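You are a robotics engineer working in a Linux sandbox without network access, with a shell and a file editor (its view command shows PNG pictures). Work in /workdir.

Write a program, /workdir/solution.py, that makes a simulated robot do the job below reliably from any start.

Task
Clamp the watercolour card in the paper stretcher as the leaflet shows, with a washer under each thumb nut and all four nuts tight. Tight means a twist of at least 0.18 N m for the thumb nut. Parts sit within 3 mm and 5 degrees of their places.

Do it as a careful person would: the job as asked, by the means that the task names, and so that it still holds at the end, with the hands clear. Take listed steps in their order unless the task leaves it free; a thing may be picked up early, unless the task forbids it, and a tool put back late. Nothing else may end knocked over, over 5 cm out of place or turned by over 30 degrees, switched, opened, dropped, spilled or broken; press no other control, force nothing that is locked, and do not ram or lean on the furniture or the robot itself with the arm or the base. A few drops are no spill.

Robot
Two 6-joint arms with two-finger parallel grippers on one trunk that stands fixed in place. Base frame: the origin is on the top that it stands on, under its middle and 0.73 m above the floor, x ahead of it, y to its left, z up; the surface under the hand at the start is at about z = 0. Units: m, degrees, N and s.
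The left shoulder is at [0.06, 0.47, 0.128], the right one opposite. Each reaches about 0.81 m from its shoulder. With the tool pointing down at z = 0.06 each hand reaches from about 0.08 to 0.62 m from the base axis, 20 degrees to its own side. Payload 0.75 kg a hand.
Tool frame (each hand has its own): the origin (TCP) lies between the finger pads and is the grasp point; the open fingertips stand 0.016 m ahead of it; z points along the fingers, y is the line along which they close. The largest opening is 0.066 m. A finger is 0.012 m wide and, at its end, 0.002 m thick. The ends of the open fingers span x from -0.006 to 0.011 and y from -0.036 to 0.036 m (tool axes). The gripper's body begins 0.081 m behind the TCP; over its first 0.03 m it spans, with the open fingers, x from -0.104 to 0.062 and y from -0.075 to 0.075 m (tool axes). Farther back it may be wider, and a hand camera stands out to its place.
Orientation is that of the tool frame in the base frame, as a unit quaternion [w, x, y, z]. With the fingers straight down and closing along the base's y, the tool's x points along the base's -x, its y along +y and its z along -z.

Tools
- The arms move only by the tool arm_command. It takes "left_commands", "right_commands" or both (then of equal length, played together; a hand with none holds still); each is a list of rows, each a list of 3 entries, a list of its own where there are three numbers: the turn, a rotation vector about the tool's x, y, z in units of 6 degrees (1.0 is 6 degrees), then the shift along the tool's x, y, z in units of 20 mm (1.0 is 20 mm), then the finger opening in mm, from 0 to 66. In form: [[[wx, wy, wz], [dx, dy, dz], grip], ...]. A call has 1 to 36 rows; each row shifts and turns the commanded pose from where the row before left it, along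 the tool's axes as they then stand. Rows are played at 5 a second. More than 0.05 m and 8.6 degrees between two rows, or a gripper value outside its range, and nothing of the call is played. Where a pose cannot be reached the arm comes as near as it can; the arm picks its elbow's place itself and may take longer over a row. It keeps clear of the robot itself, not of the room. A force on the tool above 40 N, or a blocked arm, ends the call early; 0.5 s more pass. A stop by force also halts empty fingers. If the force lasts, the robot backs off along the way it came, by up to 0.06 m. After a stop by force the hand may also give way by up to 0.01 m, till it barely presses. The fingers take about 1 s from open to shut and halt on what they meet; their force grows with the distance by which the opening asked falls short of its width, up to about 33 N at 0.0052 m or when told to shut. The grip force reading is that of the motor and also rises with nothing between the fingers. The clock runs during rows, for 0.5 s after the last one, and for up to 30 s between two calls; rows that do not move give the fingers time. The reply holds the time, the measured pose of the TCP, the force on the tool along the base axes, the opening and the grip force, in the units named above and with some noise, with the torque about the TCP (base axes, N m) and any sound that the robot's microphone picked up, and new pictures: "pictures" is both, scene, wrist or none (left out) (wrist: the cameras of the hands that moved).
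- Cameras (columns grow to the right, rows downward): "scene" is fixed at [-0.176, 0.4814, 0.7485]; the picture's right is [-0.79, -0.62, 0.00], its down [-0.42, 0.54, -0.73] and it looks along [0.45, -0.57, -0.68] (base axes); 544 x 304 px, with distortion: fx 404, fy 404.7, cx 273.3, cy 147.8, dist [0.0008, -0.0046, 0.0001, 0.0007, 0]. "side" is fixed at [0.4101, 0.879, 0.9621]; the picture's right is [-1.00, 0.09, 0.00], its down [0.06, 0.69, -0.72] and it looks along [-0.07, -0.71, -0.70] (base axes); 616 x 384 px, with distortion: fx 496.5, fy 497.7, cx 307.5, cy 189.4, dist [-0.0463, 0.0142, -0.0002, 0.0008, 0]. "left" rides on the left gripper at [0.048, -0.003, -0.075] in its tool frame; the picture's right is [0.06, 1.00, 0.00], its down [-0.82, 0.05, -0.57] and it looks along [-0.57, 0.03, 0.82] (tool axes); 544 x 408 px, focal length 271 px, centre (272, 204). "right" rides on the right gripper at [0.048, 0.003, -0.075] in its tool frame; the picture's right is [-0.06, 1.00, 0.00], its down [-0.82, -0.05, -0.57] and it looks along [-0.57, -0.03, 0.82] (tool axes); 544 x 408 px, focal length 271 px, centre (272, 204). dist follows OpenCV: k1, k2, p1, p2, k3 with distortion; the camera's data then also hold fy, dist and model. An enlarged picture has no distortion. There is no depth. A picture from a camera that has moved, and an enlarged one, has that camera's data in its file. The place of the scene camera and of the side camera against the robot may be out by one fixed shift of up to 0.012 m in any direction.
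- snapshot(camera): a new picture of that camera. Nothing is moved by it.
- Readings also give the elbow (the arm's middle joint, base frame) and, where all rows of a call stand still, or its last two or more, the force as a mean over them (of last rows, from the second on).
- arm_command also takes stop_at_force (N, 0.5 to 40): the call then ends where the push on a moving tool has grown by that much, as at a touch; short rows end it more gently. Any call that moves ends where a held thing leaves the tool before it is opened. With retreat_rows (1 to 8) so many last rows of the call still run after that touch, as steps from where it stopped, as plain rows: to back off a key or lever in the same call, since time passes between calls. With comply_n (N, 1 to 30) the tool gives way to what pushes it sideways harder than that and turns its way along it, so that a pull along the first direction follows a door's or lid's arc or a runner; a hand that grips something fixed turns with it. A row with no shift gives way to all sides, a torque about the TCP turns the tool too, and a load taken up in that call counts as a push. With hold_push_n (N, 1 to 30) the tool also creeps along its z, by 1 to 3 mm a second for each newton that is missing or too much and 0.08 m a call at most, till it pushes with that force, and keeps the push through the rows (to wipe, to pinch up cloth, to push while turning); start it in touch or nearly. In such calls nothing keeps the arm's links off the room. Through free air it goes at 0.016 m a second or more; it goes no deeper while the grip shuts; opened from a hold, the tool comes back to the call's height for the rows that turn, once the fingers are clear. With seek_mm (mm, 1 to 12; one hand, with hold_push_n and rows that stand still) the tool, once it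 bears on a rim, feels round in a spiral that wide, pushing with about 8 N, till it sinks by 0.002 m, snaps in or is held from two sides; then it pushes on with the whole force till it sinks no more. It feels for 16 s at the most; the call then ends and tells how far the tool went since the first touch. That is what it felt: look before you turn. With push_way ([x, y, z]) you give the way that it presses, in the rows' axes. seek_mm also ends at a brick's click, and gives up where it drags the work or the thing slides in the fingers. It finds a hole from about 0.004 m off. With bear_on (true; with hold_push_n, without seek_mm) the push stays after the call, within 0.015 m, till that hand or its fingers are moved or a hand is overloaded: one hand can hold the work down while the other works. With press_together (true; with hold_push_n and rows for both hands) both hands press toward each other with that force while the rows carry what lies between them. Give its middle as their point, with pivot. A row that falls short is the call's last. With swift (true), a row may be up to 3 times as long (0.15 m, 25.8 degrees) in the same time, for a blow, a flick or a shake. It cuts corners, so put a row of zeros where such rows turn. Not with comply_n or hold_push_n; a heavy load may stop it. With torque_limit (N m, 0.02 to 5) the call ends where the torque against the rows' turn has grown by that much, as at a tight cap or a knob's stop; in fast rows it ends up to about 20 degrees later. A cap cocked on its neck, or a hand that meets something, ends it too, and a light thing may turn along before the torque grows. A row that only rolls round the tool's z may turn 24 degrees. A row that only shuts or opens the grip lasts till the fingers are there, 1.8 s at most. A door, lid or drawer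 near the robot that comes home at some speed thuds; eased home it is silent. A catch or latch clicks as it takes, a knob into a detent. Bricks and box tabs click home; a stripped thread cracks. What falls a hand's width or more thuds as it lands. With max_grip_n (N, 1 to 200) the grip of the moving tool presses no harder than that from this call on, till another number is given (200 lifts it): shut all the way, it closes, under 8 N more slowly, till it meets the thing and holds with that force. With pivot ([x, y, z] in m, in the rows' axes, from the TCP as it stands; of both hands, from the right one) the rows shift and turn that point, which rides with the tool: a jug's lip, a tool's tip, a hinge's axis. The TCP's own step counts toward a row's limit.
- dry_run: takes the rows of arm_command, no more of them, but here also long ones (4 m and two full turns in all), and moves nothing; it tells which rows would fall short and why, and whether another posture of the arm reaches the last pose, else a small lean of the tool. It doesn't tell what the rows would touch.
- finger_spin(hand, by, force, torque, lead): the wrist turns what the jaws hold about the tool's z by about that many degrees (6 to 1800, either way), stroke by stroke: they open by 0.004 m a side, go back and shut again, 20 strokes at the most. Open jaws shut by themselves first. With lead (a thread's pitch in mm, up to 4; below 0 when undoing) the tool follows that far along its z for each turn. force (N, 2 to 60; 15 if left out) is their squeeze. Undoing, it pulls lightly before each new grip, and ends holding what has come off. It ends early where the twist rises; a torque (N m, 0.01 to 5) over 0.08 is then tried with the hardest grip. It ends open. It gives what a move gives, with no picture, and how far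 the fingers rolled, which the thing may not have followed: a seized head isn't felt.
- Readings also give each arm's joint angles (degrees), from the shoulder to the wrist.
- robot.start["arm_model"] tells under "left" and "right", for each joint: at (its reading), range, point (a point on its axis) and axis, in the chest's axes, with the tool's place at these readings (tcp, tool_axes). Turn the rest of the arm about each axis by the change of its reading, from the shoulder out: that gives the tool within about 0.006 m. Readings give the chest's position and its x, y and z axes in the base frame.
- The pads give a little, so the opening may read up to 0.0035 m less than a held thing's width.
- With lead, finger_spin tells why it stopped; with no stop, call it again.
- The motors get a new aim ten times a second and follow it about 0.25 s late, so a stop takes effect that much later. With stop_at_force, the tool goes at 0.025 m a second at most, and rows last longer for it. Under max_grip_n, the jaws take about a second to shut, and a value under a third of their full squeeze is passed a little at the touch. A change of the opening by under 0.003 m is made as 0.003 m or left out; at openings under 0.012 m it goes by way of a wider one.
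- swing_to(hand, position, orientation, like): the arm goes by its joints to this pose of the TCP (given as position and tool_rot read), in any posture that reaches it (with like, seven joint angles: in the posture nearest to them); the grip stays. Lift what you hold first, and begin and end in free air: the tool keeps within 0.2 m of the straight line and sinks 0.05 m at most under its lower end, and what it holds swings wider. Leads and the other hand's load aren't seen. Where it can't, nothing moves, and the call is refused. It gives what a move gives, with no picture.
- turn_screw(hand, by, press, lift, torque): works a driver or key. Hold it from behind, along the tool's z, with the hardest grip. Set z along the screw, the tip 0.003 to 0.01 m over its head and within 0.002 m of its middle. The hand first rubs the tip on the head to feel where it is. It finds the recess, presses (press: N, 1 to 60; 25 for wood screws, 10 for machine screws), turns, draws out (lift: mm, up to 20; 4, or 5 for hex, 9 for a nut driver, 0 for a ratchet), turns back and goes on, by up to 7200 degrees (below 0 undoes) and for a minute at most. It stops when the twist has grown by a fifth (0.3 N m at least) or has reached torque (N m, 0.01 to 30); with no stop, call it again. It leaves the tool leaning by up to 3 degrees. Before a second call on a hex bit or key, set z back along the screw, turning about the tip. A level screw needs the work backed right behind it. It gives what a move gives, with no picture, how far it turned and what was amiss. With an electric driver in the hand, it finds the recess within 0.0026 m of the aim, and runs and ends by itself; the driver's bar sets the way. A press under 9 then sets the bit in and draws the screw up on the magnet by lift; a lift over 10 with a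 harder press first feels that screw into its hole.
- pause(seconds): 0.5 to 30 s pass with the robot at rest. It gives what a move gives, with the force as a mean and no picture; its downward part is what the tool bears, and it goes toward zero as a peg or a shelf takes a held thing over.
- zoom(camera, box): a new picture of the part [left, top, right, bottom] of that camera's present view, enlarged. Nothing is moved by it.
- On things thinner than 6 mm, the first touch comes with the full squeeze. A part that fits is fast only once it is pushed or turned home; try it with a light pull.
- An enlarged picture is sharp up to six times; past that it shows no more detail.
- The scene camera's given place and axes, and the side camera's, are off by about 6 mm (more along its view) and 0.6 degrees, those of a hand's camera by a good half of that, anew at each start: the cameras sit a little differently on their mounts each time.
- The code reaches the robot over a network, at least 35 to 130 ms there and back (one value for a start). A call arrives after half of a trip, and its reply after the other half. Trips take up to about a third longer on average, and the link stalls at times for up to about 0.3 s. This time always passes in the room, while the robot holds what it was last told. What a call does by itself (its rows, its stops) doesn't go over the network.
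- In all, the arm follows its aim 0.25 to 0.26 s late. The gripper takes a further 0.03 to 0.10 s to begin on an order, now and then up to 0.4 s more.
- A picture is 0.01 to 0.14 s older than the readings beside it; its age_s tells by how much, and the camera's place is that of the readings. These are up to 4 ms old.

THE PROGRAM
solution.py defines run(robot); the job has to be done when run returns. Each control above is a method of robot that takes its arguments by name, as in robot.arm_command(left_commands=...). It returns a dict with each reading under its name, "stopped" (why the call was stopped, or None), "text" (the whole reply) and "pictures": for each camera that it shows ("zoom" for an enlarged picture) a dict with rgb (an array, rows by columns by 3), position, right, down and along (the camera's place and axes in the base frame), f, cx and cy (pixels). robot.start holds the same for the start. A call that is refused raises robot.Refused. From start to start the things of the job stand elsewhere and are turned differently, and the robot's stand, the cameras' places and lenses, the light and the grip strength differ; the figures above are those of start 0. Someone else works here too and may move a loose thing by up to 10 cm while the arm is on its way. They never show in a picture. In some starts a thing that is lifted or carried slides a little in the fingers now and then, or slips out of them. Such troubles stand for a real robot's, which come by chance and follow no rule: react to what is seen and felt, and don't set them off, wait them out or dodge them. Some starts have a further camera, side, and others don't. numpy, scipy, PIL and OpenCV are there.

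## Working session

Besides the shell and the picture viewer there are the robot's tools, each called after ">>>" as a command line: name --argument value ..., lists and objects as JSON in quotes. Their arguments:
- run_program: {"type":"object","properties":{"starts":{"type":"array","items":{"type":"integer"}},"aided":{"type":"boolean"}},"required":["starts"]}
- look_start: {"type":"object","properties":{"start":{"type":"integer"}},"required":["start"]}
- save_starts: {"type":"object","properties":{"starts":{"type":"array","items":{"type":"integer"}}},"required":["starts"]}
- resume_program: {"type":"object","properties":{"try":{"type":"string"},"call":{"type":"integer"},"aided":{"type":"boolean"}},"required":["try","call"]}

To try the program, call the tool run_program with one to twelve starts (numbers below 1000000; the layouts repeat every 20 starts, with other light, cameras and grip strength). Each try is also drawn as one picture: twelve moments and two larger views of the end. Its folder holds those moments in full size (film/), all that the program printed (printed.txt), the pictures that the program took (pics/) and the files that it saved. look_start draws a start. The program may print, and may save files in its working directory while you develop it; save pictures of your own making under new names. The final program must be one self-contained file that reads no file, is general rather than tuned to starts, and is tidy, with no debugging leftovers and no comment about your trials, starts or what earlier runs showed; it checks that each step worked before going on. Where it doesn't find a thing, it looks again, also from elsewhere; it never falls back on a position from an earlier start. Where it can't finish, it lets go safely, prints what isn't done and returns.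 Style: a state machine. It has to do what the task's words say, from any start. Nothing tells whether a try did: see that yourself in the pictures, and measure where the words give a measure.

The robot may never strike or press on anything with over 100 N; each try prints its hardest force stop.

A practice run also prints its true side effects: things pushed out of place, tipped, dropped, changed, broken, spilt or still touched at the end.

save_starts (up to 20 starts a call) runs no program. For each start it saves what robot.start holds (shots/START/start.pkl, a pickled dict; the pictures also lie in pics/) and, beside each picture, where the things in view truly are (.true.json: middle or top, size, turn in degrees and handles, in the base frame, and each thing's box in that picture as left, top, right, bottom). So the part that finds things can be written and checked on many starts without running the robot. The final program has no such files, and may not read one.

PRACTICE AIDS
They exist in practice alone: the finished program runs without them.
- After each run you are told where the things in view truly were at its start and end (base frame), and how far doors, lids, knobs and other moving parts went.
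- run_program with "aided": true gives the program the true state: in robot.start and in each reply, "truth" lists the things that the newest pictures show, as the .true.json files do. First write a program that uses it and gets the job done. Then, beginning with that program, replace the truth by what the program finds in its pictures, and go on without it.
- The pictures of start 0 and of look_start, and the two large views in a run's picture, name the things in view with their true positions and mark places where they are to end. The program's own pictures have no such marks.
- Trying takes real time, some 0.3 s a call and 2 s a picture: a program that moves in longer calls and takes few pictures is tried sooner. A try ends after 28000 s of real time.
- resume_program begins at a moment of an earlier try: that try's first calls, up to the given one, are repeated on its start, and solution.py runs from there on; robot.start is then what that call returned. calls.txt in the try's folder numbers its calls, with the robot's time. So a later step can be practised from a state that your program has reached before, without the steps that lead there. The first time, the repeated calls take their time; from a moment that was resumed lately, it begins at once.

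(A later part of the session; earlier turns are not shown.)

>>> run_program --starts '[100,106,113,119,101,111,104,112]'

```text
start 100: the program ran to its end; ended at 1965 s after 916 calls; force stops 0; side effects: none; picture: runs/029_start100/film.png
truly, at the start (base frame, m): watercolour card middle [0.42, 0.222, 0.041], turned -90.0 degrees; long clamp bar middle [0.36, -0.243, 0.02], turned 0.0 degrees; short clamp bar middle [0.36, -0.363, 0.02], turned 0.0 degrees; long clamp bar middle [0.282, -0.285, 0.02], turned -179.0 degrees; short clamp bar middle [0.303, -0.471, 0.02], turned 139.0 degrees; washer middle [0.3, 0.307, 0.022], turned -90.0 degrees; washer middle [0.3, 0.25, 0.022], turned -90.0 degrees; washer middle [0.3, 0.193, 0.022], turned -90.0 degrees; washer middle [0.3, 0.136, 0.022], turned -90.0 degrees; thumb nut middle [0.185, -0.024, 0.008], turned -5.0 degrees; thumb nut middle [0.186, 0.149, 0.011], turned -155.0 degrees; thumb nut middle [0.202, -0.095, 0.02], turned 50.0 degrees; thumb nut middle [0.51, 0.069, 0.02], turned 65.0 degrees; stretcher base middle [0.36, -0.058, 0.041], turned -90.0 degrees; stretcher parts board middle [0.36, -0.058, 0.02], turned -90.0 degrees; brush handle middle [0.33, 0.417, 0.053], turned -90.0 degrees
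truly, at the end (base frame, m): watercolour card middle [0.357, -0.057, 0.035], turned -91.0 degrees; long clamp bar middle [0.275, -0.056, 0.044], turned 89.0 degrees; short clamp bar middle [0.357, -0.17, 0.044], turned -1.0 degrees; long clamp bar middle [0.441, -0.058, 0.044], turned -91.0 degrees; short clamp bar middle [0.36, 0.056, 0.044], turned 179.0 degrees; washer middle [0.275, -0.169, 0.054], turned -84.0 degrees; washer middle [0.441, 0.054, 0.054], turned -93.0 degrees; washer middle [0.278, 0.057, 0.054], turned -89.0 degrees; thumb nut middle [0.274, -0.169, 0.064], turned -49.0 degrees; thumb nut middle [0.441, 0.055, 0.064], turned 165.0 degrees; thumb nut middle [0.438, -0.171, 0.064], turned 1.0 degrees; thumb nut middle [0.278, 0.057, 0.064], turned 156.0 degrees; brush handle middle [0.33, 0.417, 0.053], turned -90.0 degrees; brush head middle [0.25, 0.417, 0.041], turned -90.0 degrees; water pot middle [0.33, 0.497, 0.036], turned -90.0 degrees; water pot lid middle [0.25, 0.497, 0.018], turned -90.0 degrees
The card is clamped, and all four thumb nuts are tight.

start 106: the program ran to its end; ended at 1888 s after 926 calls; force stops 0; side effects: none; picture: runs/029_start106/film.png
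truly, at the start (base frame, m): watercolour card middle [0.42, 0.222, 0.041], turned -90.0 degrees; long clamp bar middle [0.36, -0.243, 0.02], turned 0.0 degrees; short clamp bar middle [0.303, -0.356, 0.02], turned 6.0 degrees; long clamp bar middle [0.31, -0.295, 0.02], turned -177.0 degrees; short clamp bar middle [0.382, -0.466, 0.02], turned -161.0 degrees; washer middle [0.3, 0.307, 0.022], turned -90.0 degrees; washer middle [0.3, 0.25, 0.022], turned -90.0 degrees; washer middle [0.3, 0.193, 0.022], turned -90.0 degrees; washer middle [0.3, 0.136, 0.022], turned -90.0 degrees; thumb nut middle [0.141, 0.158, 0.008], turned 87.0 degrees; thumb nut middle [0.513, 0.103, 0.02], turned -143.0 degrees; thumb nut middle [0.176, 0.241, 0.008], turned 35.0 degrees; thumb nut middle [0.208, -0.076, 0.02], turned 141.0 degrees; stretcher base middle [0.36, -0.058, 0.041], turned -90.0 degrees; stretcher parts board middle [0.36, -0.058, 0.02], turned -90.0 degrees; brush handle middle [0.33, 0.417, 0.053], turned -90.0 degrees
truly, at the end (base frame, m): watercolour card middle [0.358, -0.06, 0.035], turned -91.0 degrees; long clamp bar middle [0.275, -0.06, 0.044], turned 90.0 degrees; short clamp bar middle [0.357, -0.173, 0.044], turned 0.0 degrees; long clamp bar middle [0.44, -0.06, 0.044], turned -90.0 degrees; short clamp bar middle [0.359, 0.054, 0.044], turned 0.0 degrees; washer middle [0.439, -0.173, 0.054], turned -70.0 degrees; washer middle [0.275, -0.173, 0.054], turned -30.0 degrees; washer middle [0.44, 0.053, 0.054], turned -91.0 degrees; washer middle [0.277, 0.054, 0.054], turned -87.0 degrees; thumb nut middle [0.276, 0.054, 0.064], turned -53.0 degrees; thumb nut middle [0.44, 0.053, 0.064], turned -76.0 degrees; thumb nut middle [0.44, -0.173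, 0.064], turned 87.0 degrees; thumb nut middle [0.276, -0.172, 0.064], turned 88.0 degrees; brush handle middle [0.33, 0.417, 0.053], turned -90.0 degrees; brush head middle [0.25, 0.417, 0.041], turned -90.0 degrees; water pot middle [0.33, 0.497, 0.036], turned -90.0 degrees
The card is clamped, and all four thumb nuts are tight.

start 113: the program ran to its end; ended at 1162 s after 424 calls; force stops 0; side effects: none; picture: runs/029_start113/film.png
truly, at the start (base frame, m): watercolour card middle [0.42, 0.222, 0.041], turned -90.0 degrees; long clamp bar middle [0.316, -0.257, 0.02], turned -179.0 degrees; short clamp bar middle [0.36, -0.363, 0.02], turned 0.0 degrees; long clamp bar middle [0.36, -0.303, 0.02], turned 0.0 degrees; short clamp bar middle [0.355, -0.464, 0.02], turned -6.0 degrees; washer middle [0.3, 0.307, 0.022], turned -90.0 degrees; washer middle [0.3, 0.25, 0.022], turned -90.0 degrees; washer middle [0.3, 0.193, 0.022], turned -90.0 degrees; washer middle [0.3, 0.136, 0.022], turned -90.0 degrees; thumb nut middle [0.175, 0.268, 0.008], turned 100.0 degrees; thumb nut middle [0.181, 0.311, 0.008], turned -16.0 degrees; thumb nut middle [0.154, 0.191, 0.008], turned 60.0 degrees; thumb nut middle [0.187, -0.102, 0.012], turned 100.0 degrees; stretcher base middle [0.36, -0.058, 0.041], turned -90.0 degrees; stretcher parts board middle [0.36, -0.058, 0.02], turned -90.0 degrees; brush handle middle [0.33, 0.417, 0.053], turned -90.0 degrees
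truly, at the end (base frame, m): watercolour card middle [0.36, -0.057, 0.035], turned -90.0 degrees; long clamp bar middle [0.278, -0.059, 0.044], turned -90.0 degrees; short clamp bar middle [0.361, 0.056, 0.044], turned 180.0 degrees; long clamp bar middle [0.442, -0.058, 0.044], turned 90.0 degrees; short clamp bar middle [0.359, -0.172, 0.044], turned 0.0 degrees; washer middle [0.277, -0.171, 0.054], turned -84.0 degrees; washer middle [0.442, 0.055, 0.057], turned -93.0 degrees; washer middle [0.434, 0.065, 0.054], turned -115.0 degrees; washer middle [0.278, 0.055, 0.054], turned -106.0 degrees; thumb nut middle [0.175, 0.268, 0.008], turned 100.0 degrees; thumb nut middle [0.181, 0.311, 0.008], turned -16.0 degrees; thumb nut middle [0.154, 0.191, 0.008], turned 60.0 degrees; thumb nut middle [0.187, -0.102, 0.012], turned 100.0 degrees; brush handle middle [0.33, 0.417, 0.053], turned -90.0 degrees; brush head middle [0.25, 0.417, 0.041], turned -90.0 degrees; water pot middle [0.33, 0.497, 0.036], turned -90.0 degrees
Not done: 1 x washer, 4 x thumb nut (a washer was not found)

start 119: the program ran to its end; ended at 1922 s after 830 calls; force stops 0; side effects: none; picture: runs/029_start119/film.png
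truly, at the start (base frame, m): watercolour card middle [0.42, 0.172, 0.041], turned -90.0 degrees; long clamp bar middle [0.36, -0.293, 0.02], turned 0.0 degrees; short clamp bar middle [0.451, -0.512, 0.02], turned 90.0 degrees; long clamp bar middle [0.36, -0.353, 0.02], turned 0.0 degrees; short clamp bar middle [0.314, -0.457, 0.02], turned 2.0 degrees; washer middle [0.3, 0.257, 0.022], turned -90.0 degrees; washer middle [0.3, 0.2, 0.022], turned -90.0 degrees; washer middle [0.3, 0.143, 0.022], turned -90.0 degrees; washer middle [0.3, 0.086, 0.022], turned -90.0 degrees; thumb nut middle [0.178, 0.146, 0.008], turned 172.0 degrees; thumb nut middle [0.216, 0.248, 0.02], turned 78.0 degrees; thumb nut middle [0.219, -0.042, 0.02], turned -160.0 degrees; thumb nut middle [0.141, 0.241, 0.008], turned 116.0 degrees; stretcher base middle [0.36, -0.108, 0.041], turned -90.0 degrees; stretcher parts board middle [0.36, -0.108, 0.02], turned -90.0 degrees; brush handle middle [0.33, 0.367, 0.053], turned -90.0 degrees
truly, at the end (base frame, m): watercolour card middle [0.357, -0.109, 0.035], turned -90.0 degrees; long clamp bar middle [0.275, -0.108, 0.044], turned 90.0 degrees; short clamp bar middle [0.358, 0.004, 0.044], turned 180.0 degrees; long clamp bar middle [0.44, -0.109, 0.044], turned 90.0 degrees; short clamp bar middle [0.357, -0.223, 0.044], turned 0.0 degrees; washer middle [0.275, -0.221, 0.054], turned -153.0 degrees; washer middle [0.439, -0.222, 0.054], turned -171.0 degrees; washer middle [0.439, 0.004, 0.054], turned -55.0 degrees; washer middle [0.276, 0.005, 0.054], turned -85.0 degrees; thumb nut middle [0.276, 0.004, 0.064], turned 149.0 degrees; thumb nut middle [0.275, -0.222, 0.064], turned -50.0 degrees; thumb nut middle [0.439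, -0.222, 0.064], turned 110.0 degrees; thumb nut middle [0.44, 0.004, 0.064], turned -150.0 degrees; brush handle middle [0.33, 0.367, 0.053], turned -90.0 degrees; water pot middle [0.33, 0.447, 0.036], turned -90.0 degrees; brush head middle [0.25, 0.367, 0.041], turned -90.0 degrees
The card is clamped, and all four thumb nuts are tight.

start 101: the program ran to its end; ended at 2467 s after 1073 calls; force stops 0; side effects: none; picture: runs/029_start101/film.png
truly, at the start (base frame, m): watercolour card middle [0.42, 0.172, 0.041], turned -90.0 degrees; long clamp bar middle [0.36, -0.293, 0.02], turned 0.0 degrees; short clamp bar middle [0.314, -0.395, 0.02], turned -170.0 degrees; long clamp bar middle [0.422, -0.532, 0.014], turned 179.0 degrees; short clamp bar middle [0.36, -0.473, 0.02], turned 0.0 degrees; washer middle [0.3, 0.257, 0.022], turned -90.0 degrees; washer middle [0.3, 0.2, 0.022], turned -90.0 degrees; washer middle [0.3, 0.143, 0.022], turned -90.0 degrees; washer middle [0.3, 0.086, 0.022], turned -90.0 degrees; thumb nut middle [0.154, 0.093, 0.008], turned 13.0 degrees; thumb nut middle [0.184, 0.128, 0.012], turned -91.0 degrees; thumb nut middle [0.156, 0.247, 0.008], turned 20.0 degrees; thumb nut middle [0.186, -0.199, 0.012], turned -80.0 degrees; stretcher base middle [0.36, -0.108, 0.041], turned -90.0 degrees; stretcher parts board middle [0.36, -0.108, 0.02], turned -90.0 degrees; brush handle middle [0.33, 0.367, 0.053], turned -90.0 degrees
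truly, at the end (base frame, m): watercolour card middle [0.335, -0.115, 0.036], turned -92.0 degrees; long clamp bar middle [0.418, -0.117, 0.044], turned 88.0 degrees; short clamp bar middle [0.333, -0.227, 0.045], turned 178.0 degrees; long clamp bar middle [0.253, -0.111, 0.045], turned -92.0 degrees; short clamp bar middle [0.34, -0.001, 0.044], turned -2.0 degrees; washer middle [0.25, -0.225, 0.055], turned -72.0 degrees; washer middle [0.413, -0.23, 0.055], turned -178.0 degrees; washer middle [0.421, -0.004, 0.054], turned -69.0 degrees; washer middle [0.257, 0.002, 0.055], turned -100.0 degrees; thumb nut middle [0.257, 0.001, 0.065], turned 49.0 degrees; thumb nut middle [0.414, -0.229, 0.065], turned 125.0 degrees; thumb nut middle [0.421, -0.004, 0.064], turned 12.0 degrees; thumb nut middle [0.25, -0.224, 0.065], turned -115.0 degrees; brush handle middle [0.33, 0.367, 0.053], turned -90.0 degrees; water pot middle [0.33, 0.447, 0.036], turned -90.0 degrees; brush head middle [0.25, 0.367, 0.041], turned -90.0 degrees
The card is clamped, and all four thumb nuts are tight.

start 111: the program ran to its end; ended at 2128 s after 962 calls; force stops 0; side effects: none; picture: runs/029_start111/film.png
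truly, at the start (base frame, m): watercolour card middle [0.42, 0.172, 0.041], turned -90.0 degrees; long clamp bar middle [0.18, -0.152, 0.01], turned 93.0 degrees; short clamp bar middle [0.36, -0.413, 0.02], turned 0.0 degrees; long clamp bar middle [0.36, -0.353, 0.02], turned 0.0 degrees; short clamp bar middle [0.384, -0.543, 0.014], turned 170.0 degrees; washer middle [0.3, 0.257, 0.022], turned -90.0 degrees; washer middle [0.3, 0.2, 0.022], turned -90.0 degrees; washer middle [0.3, 0.143, 0.022], turned -90.0 degrees; washer middle [0.3, 0.086, 0.022], turned -90.0 degrees; thumb nut middle [0.185, 0.259, 0.012], turned -86.0 degrees; thumb nut middle [0.189, 0.177, 0.01], turned 71.0 degrees; thumb nut middle [0.504, -0.03, 0.02], turned -74.0 degrees; thumb nut middle [0.232, 0.056, 0.02], turned 135.0 degrees; stretcher base middle [0.36, -0.108, 0.041], turned -90.0 degrees; stretcher parts board middle [0.36, -0.108, 0.02], turned -90.0 degrees; brush handle middle [0.33, 0.367, 0.053], turned -90.0 degrees
truly, at the end (base frame, m): watercolour card middle [0.358, -0.109, 0.035], turned -90.0 degrees; long clamp bar middle [0.275, -0.11, 0.044], turned -90.0 degrees; short clamp bar middle [0.357, 0.003, 0.044], turned -1.0 degrees; long clamp bar middle [0.439, -0.112, 0.044], turned 90.0 degrees; short clamp bar middle [0.356, -0.224, 0.044], turned 179.0 degrees; washer middle [0.274, -0.223, 0.054], turned -170.0 degrees; washer middle [0.438, -0.224, 0.054], turned -100.0 degrees; washer middle [0.44, 0.001, 0.054], turned -86.0 degrees; washer middle [0.275, 0.003, 0.054], turned -102.0 degrees; thumb nut middle [0.44, 0.002, 0.064], turned -120.0 degrees; thumb nut middle [0.275, -0.223, 0.064], turned 61.0 degrees; thumb nut middle [0.439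, -0.224, 0.064], turned -128.0 degrees; thumb nut middle [0.276, 0.003, 0.064], turned 116.0 degrees; brush handle middle [0.33, 0.367, 0.053], turned -90.0 degrees; water pot middle [0.33, 0.447, 0.036], turned -90.0 degrees; brush head middle [0.25, 0.367, 0.041], turned -90.0 degrees
The card is clamped, and all four thumb nuts are tight.

start 104: the program ran to its end; ended at 1864 s after 837 calls; force stops 0; side effects: none; picture: runs/029_start104/film.png
truly, at the start (base frame, m): watercolour card middle [0.42, 0.122, 0.041], turned -90.0 degrees; long clamp bar middle [0.341, -0.351, 0.02], turned -170.0 degrees; short clamp bar middle [0.443, -0.464, 0.02], turned 170.0 degrees; long clamp bar middle [0.207, -0.158, 0.02], turned -97.0 degrees; short clamp bar middle [0.283, -0.559, 0.02], turned 93.0 degrees; washer middle [0.3, 0.207, 0.022], turned -90.0 degrees; washer middle [0.3, 0.15, 0.022], turned -90.0 degrees; washer middle [0.3, 0.093, 0.022], turned -90.0 degrees; washer middle [0.3, 0.036, 0.022], turned -90.0 degrees; thumb nut middle [0.169, 0.166, 0.008], turned -8.0 degrees; thumb nut middle [0.145, 0.122, 0.008], turned -102.0 degrees; thumb nut middle [0.508, -0.12, 0.02], turned -125.0 degrees; thumb nut middle [0.503, -0.047, 0.02], turned -82.0 degrees; stretcher base middle [0.36, -0.158, 0.041], turned -90.0 degrees; stretcher parts board middle [0.36, -0.158, 0.02], turned -90.0 degrees; brush handle middle [0.33, 0.317, 0.053], turned -90.0 degrees
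truly, at the end (base frame, m): watercolour card middle [0.357, -0.161, 0.035], turned -90.0 degrees; long clamp bar middle [0.44, -0.161, 0.044], turned -90.0 degrees; short clamp bar middle [0.357, -0.274, 0.044], turned 180.0 degrees; long clamp bar middle [0.276, -0.161, 0.044], turned -90.0 degrees; short clamp bar middle [0.358, -0.048, 0.044], turned 180.0 degrees; washer middle [0.439, -0.274, 0.054], turned -149.0 degrees; washer middle [0.275, -0.274, 0.054], turned -99.0 degrees; washer middle [0.439, -0.048, 0.054], turned -113.0 degrees; washer middle [0.275, -0.048, 0.054], turned -99.0 degrees; thumb nut middle [0.44, -0.047, 0.064], turned 28.0 degrees; thumb nut middle [0.276, -0.273, 0.064], turned -81.0 degrees; thumb nut middle [0.44, -0.273, 0.064], turned -151.0 degrees; thumb nut middle [0.276, -0.047, 0.064], turned -110.0 degrees; water pot middle [0.33, 0.397, 0.036], turned -90.0 degrees; brush handle middle [0.33, 0.317, 0.053], turned -90.0 degrees; water pot lid middle [0.25, 0.397, 0.018], turned -90.0 degrees
The card is clamped, and all four thumb nuts are tight.

start 112: the program ran to its end; ended at 2510 s after 1151 calls; force stops 0; side effects: none; picture: runs/029_start112/film.png
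truly, at the start (base frame, m): watercolour card middle [0.42, 0.272, 0.041], turned -90.0 degrees; long clamp bar middle [0.36, -0.193, 0.02], turned 0.0 degrees; short clamp bar middle [0.36, -0.313, 0.02], turned 0.0 degrees; long clamp bar middle [0.36, -0.253, 0.02], turned 0.0 degrees; short clamp bar middle [0.307, -0.428, 0.018], turned 58.0 degrees; washer middle [0.3, 0.357, 0.022], turned -90.0 degrees; washer middle [0.3, 0.3, 0.022], turned -90.0 degrees; washer middle [0.3, 0.243, 0.022], turned -90.0 degrees; washer middle [0.3, 0.186, 0.022], turned -90.0 degrees; thumb nut middle [0.24, 0.316, 0.02], turned -74.0 degrees; thumb nut middle [0.178, 0.072, 0.008], turned 30.0 degrees; thumb nut middle [0.147, 0.351, 0.008], turned 162.0 degrees; thumb nut middle [0.513, 0.274, 0.02], turned -2.0 degrees; stretcher base middle [0.36, -0.008, 0.041], turned -90.0 degrees; stretcher parts board middle [0.36, -0.008, 0.02], turned -90.0 degrees; brush handle middle [0.33, 0.467, 0.053], turned -90.0 degrees
truly, at the end (base frame, m): watercolour card middle [0.358, -0.008, 0.035], turned -92.0 degrees; long clamp bar middle [0.277, -0.006, 0.044], turned 89.0 degrees; short clamp bar middle [0.356, -0.122, 0.044], turned -2.0 degrees; long clamp bar middle [0.441, -0.011, 0.044], turned 88.0 degrees; short clamp bar middle [0.361, 0.104, 0.044], turned -2.0 degrees; washer middle [0.437, -0.124, 0.054], turned 156.0 degrees; washer middle [0.273, -0.12, 0.054], turned -145.0 degrees; washer middle [0.443, 0.102, 0.054], turned -84.0 degrees; washer middle [0.279, 0.106, 0.054], turned -106.0 degrees; thumb nut middle [0.438, -0.124, 0.064], turned -177.0 degrees; thumb nut middle [0.279, 0.106, 0.064], turned -99.0 degrees; thumb nut middle [0.274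, -0.12, 0.064], turned 166.0 degrees; thumb nut middle [0.443, 0.102, 0.064], turned 95.0 degrees; brush handle middle [0.33, 0.467, 0.053], turned -90.0 degrees; brush head middle [0.25, 0.467, 0.041], turned -90.0 degrees; water pot middle [0.33, 0.547, 0.036], turned -90.0 degrees
The card is clamped, and all four thumb nuts are tight.
```

View /workdir/runs/029_start101/film.png

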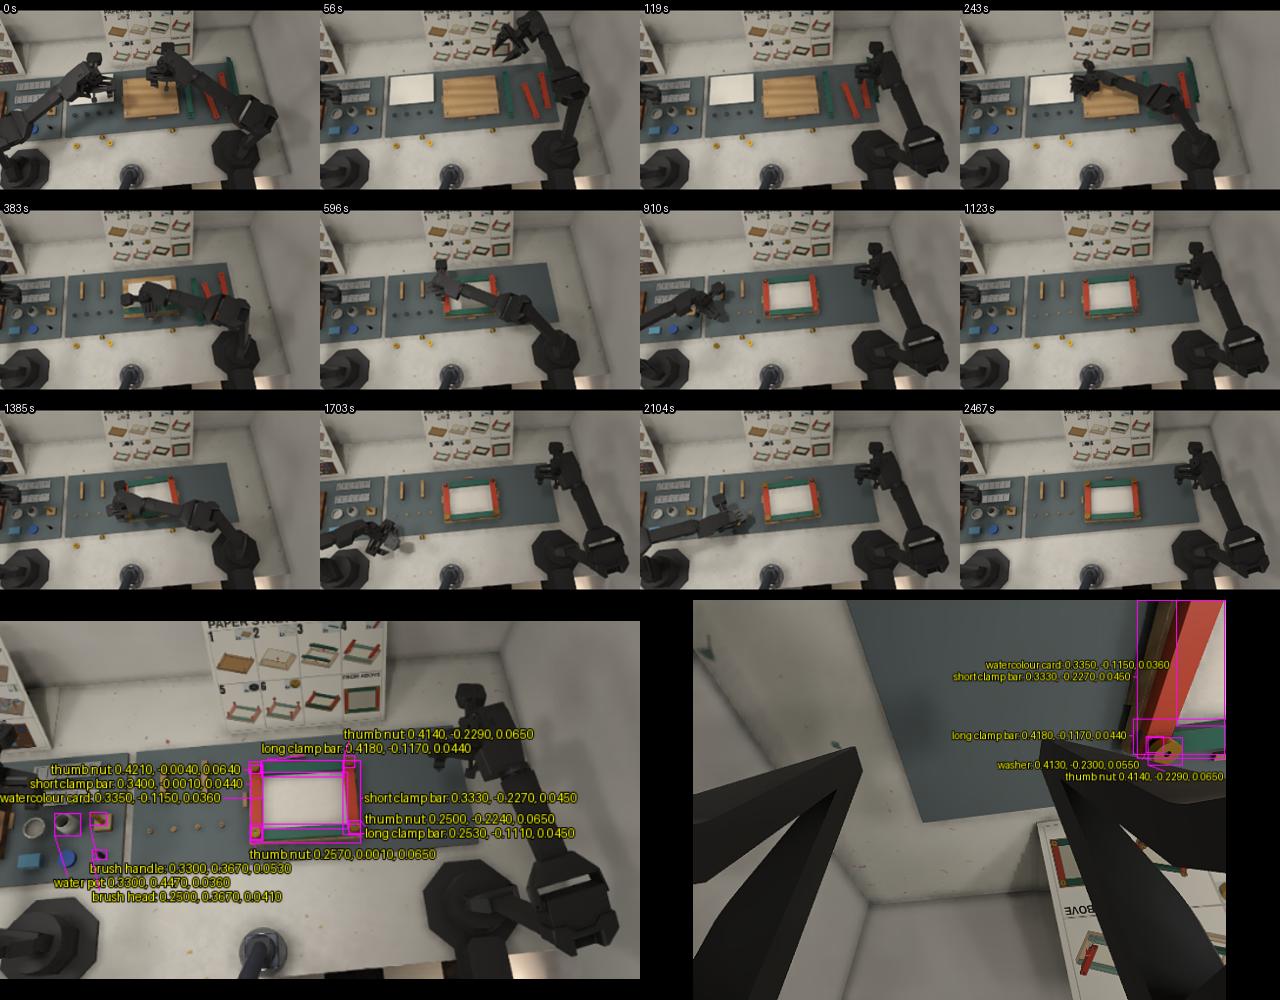

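```bash
cd /workdir && ls runs/029_start101 runs/029_start101/film runs/029_start113/pics | head -90; head -c 1200 runs/029_start101/calls.txt
```

```text
runs/029_start101:
calls.txt
film
film.png
pics
printed.txt
solution.py

runs/029_start101/film:
00_0s.png
01_56s.png
02_119s.png
03_243s.png
04_383s.png
05_596s.png
06_910s.png
07_1123s.png
08_1385s.png
09_1703s.png
10_2104s.png
11_2467s.png

runs/029_start113/pics:
000_left.json
000_left.png
000_right.json
000_right.png
000_scene.json
000_scene.png
000_side.json
000_side.png
005_left.json
005_left.png
006_left.json
006_left.png
008_left.json
008_left.png
009_left.json
009_left.png
011_left.json
011_left.png
012_left.json
012_left.png
014_left.json
014_left.png
015_left.json
015_left.png
017_left.json
017_left.png
018_left.json
018_left.png
023_right.json
023_right.png
027_right.json
027_right.png
028_right.json
028_right.png
029_right.json
029_right.png
031_right.json
031_right.png
032_right.json
032_right.png
034_right.json
034_right.png
035_right.json
035_right.png
037_right.json
037_right.png
038_right.json
038_right.png
040_right.json
040_right.png
042_right.json
042_right.png
044_left.json
044_left.png
046_left.json
046_left.png
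048_left.json
048_left.png
051_right.json
051_right.png
052_right.json
052_right.png
053_right.json
053_right.png
055_right.json
055_right.png
056_right.json
1 1.8 s swing_to
2 4.8 s arm_command
3 5.7 s swing_to
4 11.1 s arm_command
5 15.8 s arm_command
6 17.9 s arm_command
7 22.0 s arm_command
8 24.5 s arm_command
9 27.9 s arm_command
10 30.4 s arm_command
11 33.2 s arm_command
12 35.6 s arm_command
13 38.8 s arm_command
14 49.9 s arm_command
15 52.5 s arm_command
16 56.1 s arm_command
17 64.2 s arm_command
18 70.4 s arm_command
19 74.7 s arm_command
20 78.2 s arm_command
21 83.3 s arm_command
22 87.3 s arm_command
23 90.8 s arm_command
24 95.7 s arm_command
25 98.7 s arm_command
26 103.3 s arm_command
27 109.2 s arm_command
28 111.2 s arm_command
29 114.4 s arm_command
30 118.8 s arm_command
31 121.5 s arm_command
32 144.2 s arm_command
33 149.2 s arm_command
34 150.9 s arm_command
35 157.2 s arm_command
36 161.1 s arm_command
37 163.1 s arm_command
38 164.6 s arm_command
39 170.5 s arm_command
40 186.7 s arm_command
41 194.6 s arm_command
42 195.4 s arm_command
43 200.7 s arm_command
44 208.7 s arm_command
45 213.8 s arm_command
46 215.1 s arm_command
47 219.0 s arm_command
48 223.0 s arm_command
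49 230.1 s arm_command
50 236.2 s arm_command
51 240.9 s arm_command
52 242.0 s arm_command
53 243.4 s arm_command
54 244.4 s arm_command
5
```

View /workdir/runs/029_start113/film.png

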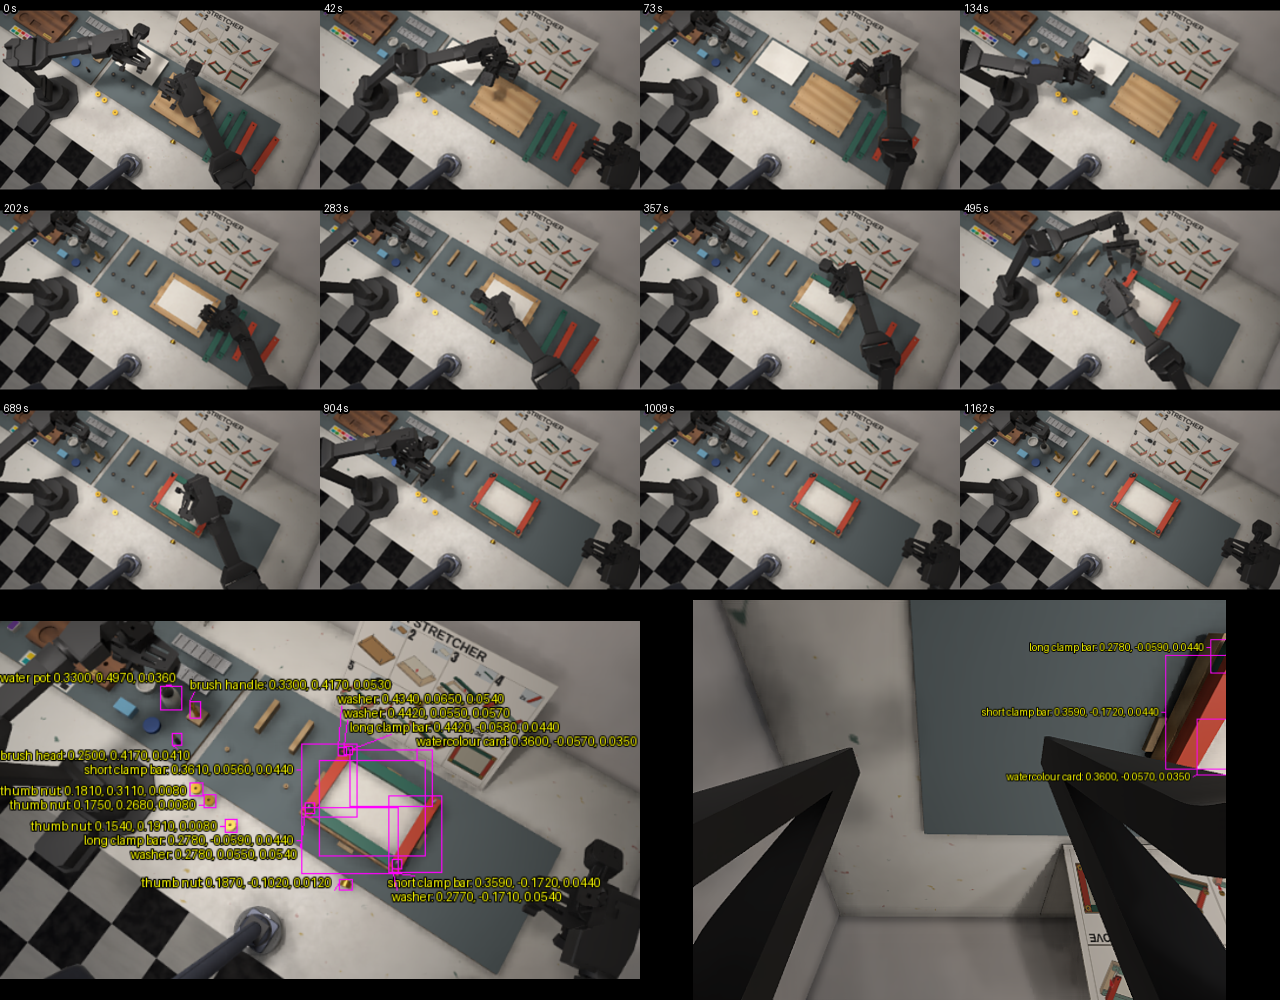

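```bash
cd /workdir && ls runs/029_start113/pics | grep png | tr '\n' ' '; echo; awk 'NR>230' runs/029_start113/calls.txt | awk '{printf "%s:%s ", $1,$2}'; cat dev/dbg.py
```

```text
000_left.png 000_right.png 000_scene.png 000_side.png 005_left.png 006_left.png 008_left.png 009_left.png 011_left.png 012_left.png 014_left.png 015_left.png 017_left.png 018_left.png 023_right.png 027_right.png 028_right.png 029_right.png 031_right.png 032_right.png 034_right.png 035_right.png 037_right.png 038_right.png 040_right.png 042_right.png 044_left.png 046_left.png 048_left.png 051_right.png 052_right.png 053_right.png 055_right.png 056_right.png 057_right.png 058_right.png 059_right.png 061_right.png 062_right.png 065_left.png 066_left.png 067_right.png 070_right.png 071_right.png 072_right.png 073_right.png 074_right.png 075_right.png 076_right.png 077_right.png 079_right.png 080_right.png 081_right.png 082_right.png 085_right.png 086_right.png 087_right.png 088_right.png 089_right.png 091_right.png 092_right.png 094_right.png 095_right.png 097_right.png 098_right.png 099_right.png 100_right.png 102_right.png 104_right.png 105_right.png 106_right.png 107_right.png 108_left.png 110_left.png 111_right.png 113_right.png 114_right.png 115_right.png 116_right.png 117_right.png 118_right.png 119_right.png 120_right.png 122_right.png 123_right.png 124_right.png 125_right.png 126_right.png 130_right.png 131_right.png 133_right.png 134_right.png 135_right.png 136_right.png 137_right.png 140_right.png 141_right.png 142_right.png 143_right.png 144_left.png 145_left.png 147_right.png 149_right.png 150_right.png 151_right.png 152_right.png 153_right.png 154_right.png 155_right.png 156_right.png 161_right.png 162_right.png 163_right.png 164_right.png 166_right.png 167_right.png 168_right.png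 170_right.png 173_right.png 174_right.png 176_right.png 177_right.png 178_right.png 180_right.png 181_right.png 182_right.png 183_right.png 184_left.png 185_left.png 187_right.png 189_right.png 190_right.png 191_right.png 192_right.png 193_right.png 194_right.png 195_right.png 196_right.png 197_right.png 198_right.png 199_right.png 200_right.png 201_right.png 202_right.png 203_right.png 205_right.png 206_right.png 207_right.png 208_right.png 212_right.png 213_right.png 214_right.png 215_right.png 217_right.png 218_right.png 219_right.png 221_right.png 223_right.png 224_right.png 225_right.png 226_left.png 228_left.png 229_right.png 231_right.png 232_right.png 233_right.png 234_right.png 235_right.png 236_right.png 237_right.png 238_right.png 239_right.png 240_right.png 241_right.png 242_right.png 243_right.png 250_left.png 251_left.png 252_left.png 253_left.png 254_left.png 255_left.png 256_left.png 258_left.png 260_left.png 261_left.png 262_left.png 263_left.png 264_left.png 265_left.png 266_left.png 267_left.png 268_left.png 269_left.png 270_left.png 271_left.png 272_left.png 276_left.png 277_left.png 278_left.png 280_left.png 281_left.png 282_left.png 283_left.png 285_left.png 286_left.png 287_left.png 288_left.png 289_left.png 290_left.png 291_left.png 292_left.png 293_left.png 294_left.png 296_left.png 297_left.png 298_left.png 299_left.png 303_left.png 304_left.png 305_left.png 306_left.png 307_left.png 308_left.png 310_left.png 311_left.png 312_left.png 313_left.png 314_left.png 316_right.png 317_right.png 318_right.png 320_right.png 322_left.png 323_left.png 324_left.png 325_left.png 326_left.png 328_left.png 329_left.png 331_left.png 332_left.png 333_left.png 334_left.png 335_left.png 336_left.png 337_left.png 338_left.png 339_left.png 340_left.png 341_left.png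 342_left.png 346_left.png 347_left.png 348_left.png 349_left.png 350_left.png 352_left.png 353_left.png 355_left.png 356_left.png 357_left.png 358_left.png 359_left.png 365_right.png 366_right.png 367_right.png 369_right.png 370_right.png 371_right.png 372_right.png 373_right.png 374_right.png 375_right.png 377_right.png 378_right.png 379_right.png 380_right.png 381_right.png 382_right.png 383_right.png 384_right.png 385_right.png 386_right.png 387_right.png 391_right.png 392_right.png 394_left.png 396_left.png 398_left.png 399_left.png 400_left.png 402_right.png 403_right.png 404_right.png 405_right.png 407_left.png 409_left.png 410_left.png 413_right.png 414_right.png 415_right.png 416_right.png 417_right.png 418_right.png 421_left.png 422_left.png 423_left.png 425_right.png 426_right.png 427_right.png 428_right.png 430_left.png 431_left.png 432_left.png 435_right.png 436_right.png 437_right.png 438_right.png 439_right.png 440_right.png 441_right.png 442_right.png 443_right.png 444_right.png 445_right.png 447_left.png 448_left.png 449_left.png 451_left.png 452_left.png 454_right.png 455_right.png 456_right.png 457_right.png 458_right.png 459_right.png 460_right.png 461_right.png 462_right.png 463_right.png 465_left.png 466_left.png 467_left.png 469_left.png 470_left.png 472_right.png 473_right.png 474_right.png 475_right.png 476_right.png 
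231:572.0 232:573.4 233:574.3 234:575.5 235:576.7 236:580.4 237:583.3 238:586.4 239:592.7 240:597.9 241:599.2 242:600.3 243:601.6 244:603.3 245:608.6 246:609.9 247:611.2 248:612.3 249:613.3 250:614.4 251:615.4 252:616.5 253:617.5 254:618.5 255:619.8 256:620.9 257:622.2 258:623.3 259:624.5 260:625.7 261:630.4 262:634.6 263:639.5 264:643.8 265:647.9 266:653.3 267:657.5 268:662.6 269:667.5 270:669.8 271:672.1 272:680.3 273:682.1 274:684.2 275:689.3 276:696.2 277:704.3 278:707.1 279:712.5 280:719.3 281:720.6 282:721.8 283:723.1 284:724.7 285:729.9 286:731.0 287:732.4 288:733.5 289:734.6 290:735.6 291:736.7 292:737.7 293:738.9 294:739.9 295:741.1 296:742.2 297:743.6 298:744.5 299:745.8 300:747.0 301:751.7 302:755.9 303:760.9 304:766.4 305:769.7 306:771.0 307:772.1 308:773.6 309:775.2 310:779.9 311:781.1 312:782.2 313:783.2 314:784.1 315:785.5 316:786.8 317:791.9 318:799.7 319:800.6 320:803.1 321:811.0 322:812.3 323:813.3 324:814.5 325:815.5 326:816.5 327:817.6 328:818.6 329:820.1 330:821.8 331:825.5 332:826.8 333:828.2 334:829.3 335:830.4 336:831.4 337:832.4 338:833.7 339:834.8 340:836.1 341:837.0 342:838.2 343:839.5 344:843.2 345:847.2 346:852.3 347:856.8 348:859.1 349:862.3 350:866.0 351:869.4 352:871.5 353:876.3 354:878.2 355:881.2 356:887.3 357:891.0 358:900.4 359:903.6 360:906.7 361:914.6 362:922.8 363:925.0 364:930.1 365:933.0 366:935.5 367:939.4 368:943.0 369:946.4 370:954.3 371:957.2 372:959.0 373:962.7 374:967.0 375:968.8 376:971.9 377:978.0 378:981.7 379:991.7 380:994.8 381:1000.7 382:1003.4 383:1009.2 384:1014.4 385:1017.5 386:1019.3 387:1020.8 388:1025.9 389:1029.8 390:1038.8 391:1041.0 392:1045.5 393:1049.8 394:1052.9 395:1056.8 396:1059.9 397:1062.0 398:1067.8 399:1071.1 400:1072.8 401:1076.5 402:1080.2 403:1083.5 404:1086.8 405:1088.8 406:1091.5 407:1096.5 408:1099.3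 409:1103.6 410:1105.5 411:1108.7 412:1114.8 413:1117.3 414:1119.0 415:1127.5 416:1131.2 417:1133.7 418:1137.2 419:1138.8 420:1142.3 421:1146.4 422:1149.7 423:1152.8 424:1162.2 """dev helpers used inside experiments"""
import pickle,sys,time,numpy as np,cv2
np.set_printoptions(precision=2,suppress=True,linewidth=220)
T0=time.time();LIMIT=[2700]
def watchdog():
    if time.time()-T0>LIMIT[0]: say('WATCHDOG');raise RuntimeError('watchdog')
class Log:
    """logs calls without the rgb arrays (they are in pics/)"""
    def __init__(s,robot,name='log.pkl'):
        s.r=robot;s.start=robot.start;s.Refused=robot.Refused;s.n=0;s.t=robot.start['time_s']
        s.f=open(name,'wb');pickle.dump(('start',{},dict(robot.start)),s.f);s.f.flush()
    def __getattr__(s,name):
        fn=getattr(s.r,name)
        def call(**k):
            watchdog();out=fn(**k);s.n+=1;s.t=out.get('time_s',s.t)
            o=dict(out)
            if o.get('pictures'): o['pictures']={c:{**{a:b for a,b in p.items() if a!='rgb'},'png':cv2.imencode('.png',np.asarray(p['rgb']),[cv2.IMWRITE_PNG_COMPRESSION,1])[1]} for c,p in o['pictures'].items()}
            pickle.dump((name,k,o),s.f);s.f.flush()
            return out
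        return call
_f=None
def say(*a):
    global _f
    if _f is None:_f=open('out.txt','w')
    print(*a,file=_f,flush=True)
def mm(d): return np.r_[np.degrees(d[:3]),1000*d[3:]]
def extra(o): return [l for l in o['text'].split('\n') if not l.startswith(('left_','right_','chest','time_s')) and 'joints allow' not in l]
def wrap(degrees, period=360): return (degrees + period / 2) % period - period / 2
```

```bash
cd /workdir/dev && cat > mp.py <<'E'
import sys,glob,cv2,numpy as np,os
run=sys.argv[1];lo,hi=int(sys.argv[2]),int(sys.argv[3]);step=int(sys.argv[4]) if len(sys.argv)>4 else 1
crop=eval(sys.argv[5]) if len(sys.argv)>5 else (0,0,544,408);W=int(sys.argv[6]) if len(sys.argv)>6 else 220
fs=[f for f in sorted(glob.glob(f'/workdir/runs/{run}/pics/*.png'),key=lambda f:int(os.path.basename(f).split('_')[0])) if lo<=int(os.path.basename(f).split('_')[0])<=hi][::step]
ims=[]
for f in fs:
    im=cv2.imread(f)[crop[1]:crop[3],crop[0]:crop[2]];im=cv2.resize(im,(W,W*im.shape[0]//im.shape[1]),interpolation=cv2.INTER_AREA)
    cv2.putText(im,os.path.basename(f)[:-4],(2,12),0,0.42,(0,255,255),1);ims.append(im)
n=1540//W
while len(ims)%n: ims.append(0*ims[0])
cv2.imwrite('m.png',np.vstack([np.hstack(ims[i:i+n]) for i in range(0,len(ims),n)]))
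E
python3 mp.py 029_start113 276 359 2 "(122,80,422,305)" 220
```

```text
(no output)
```

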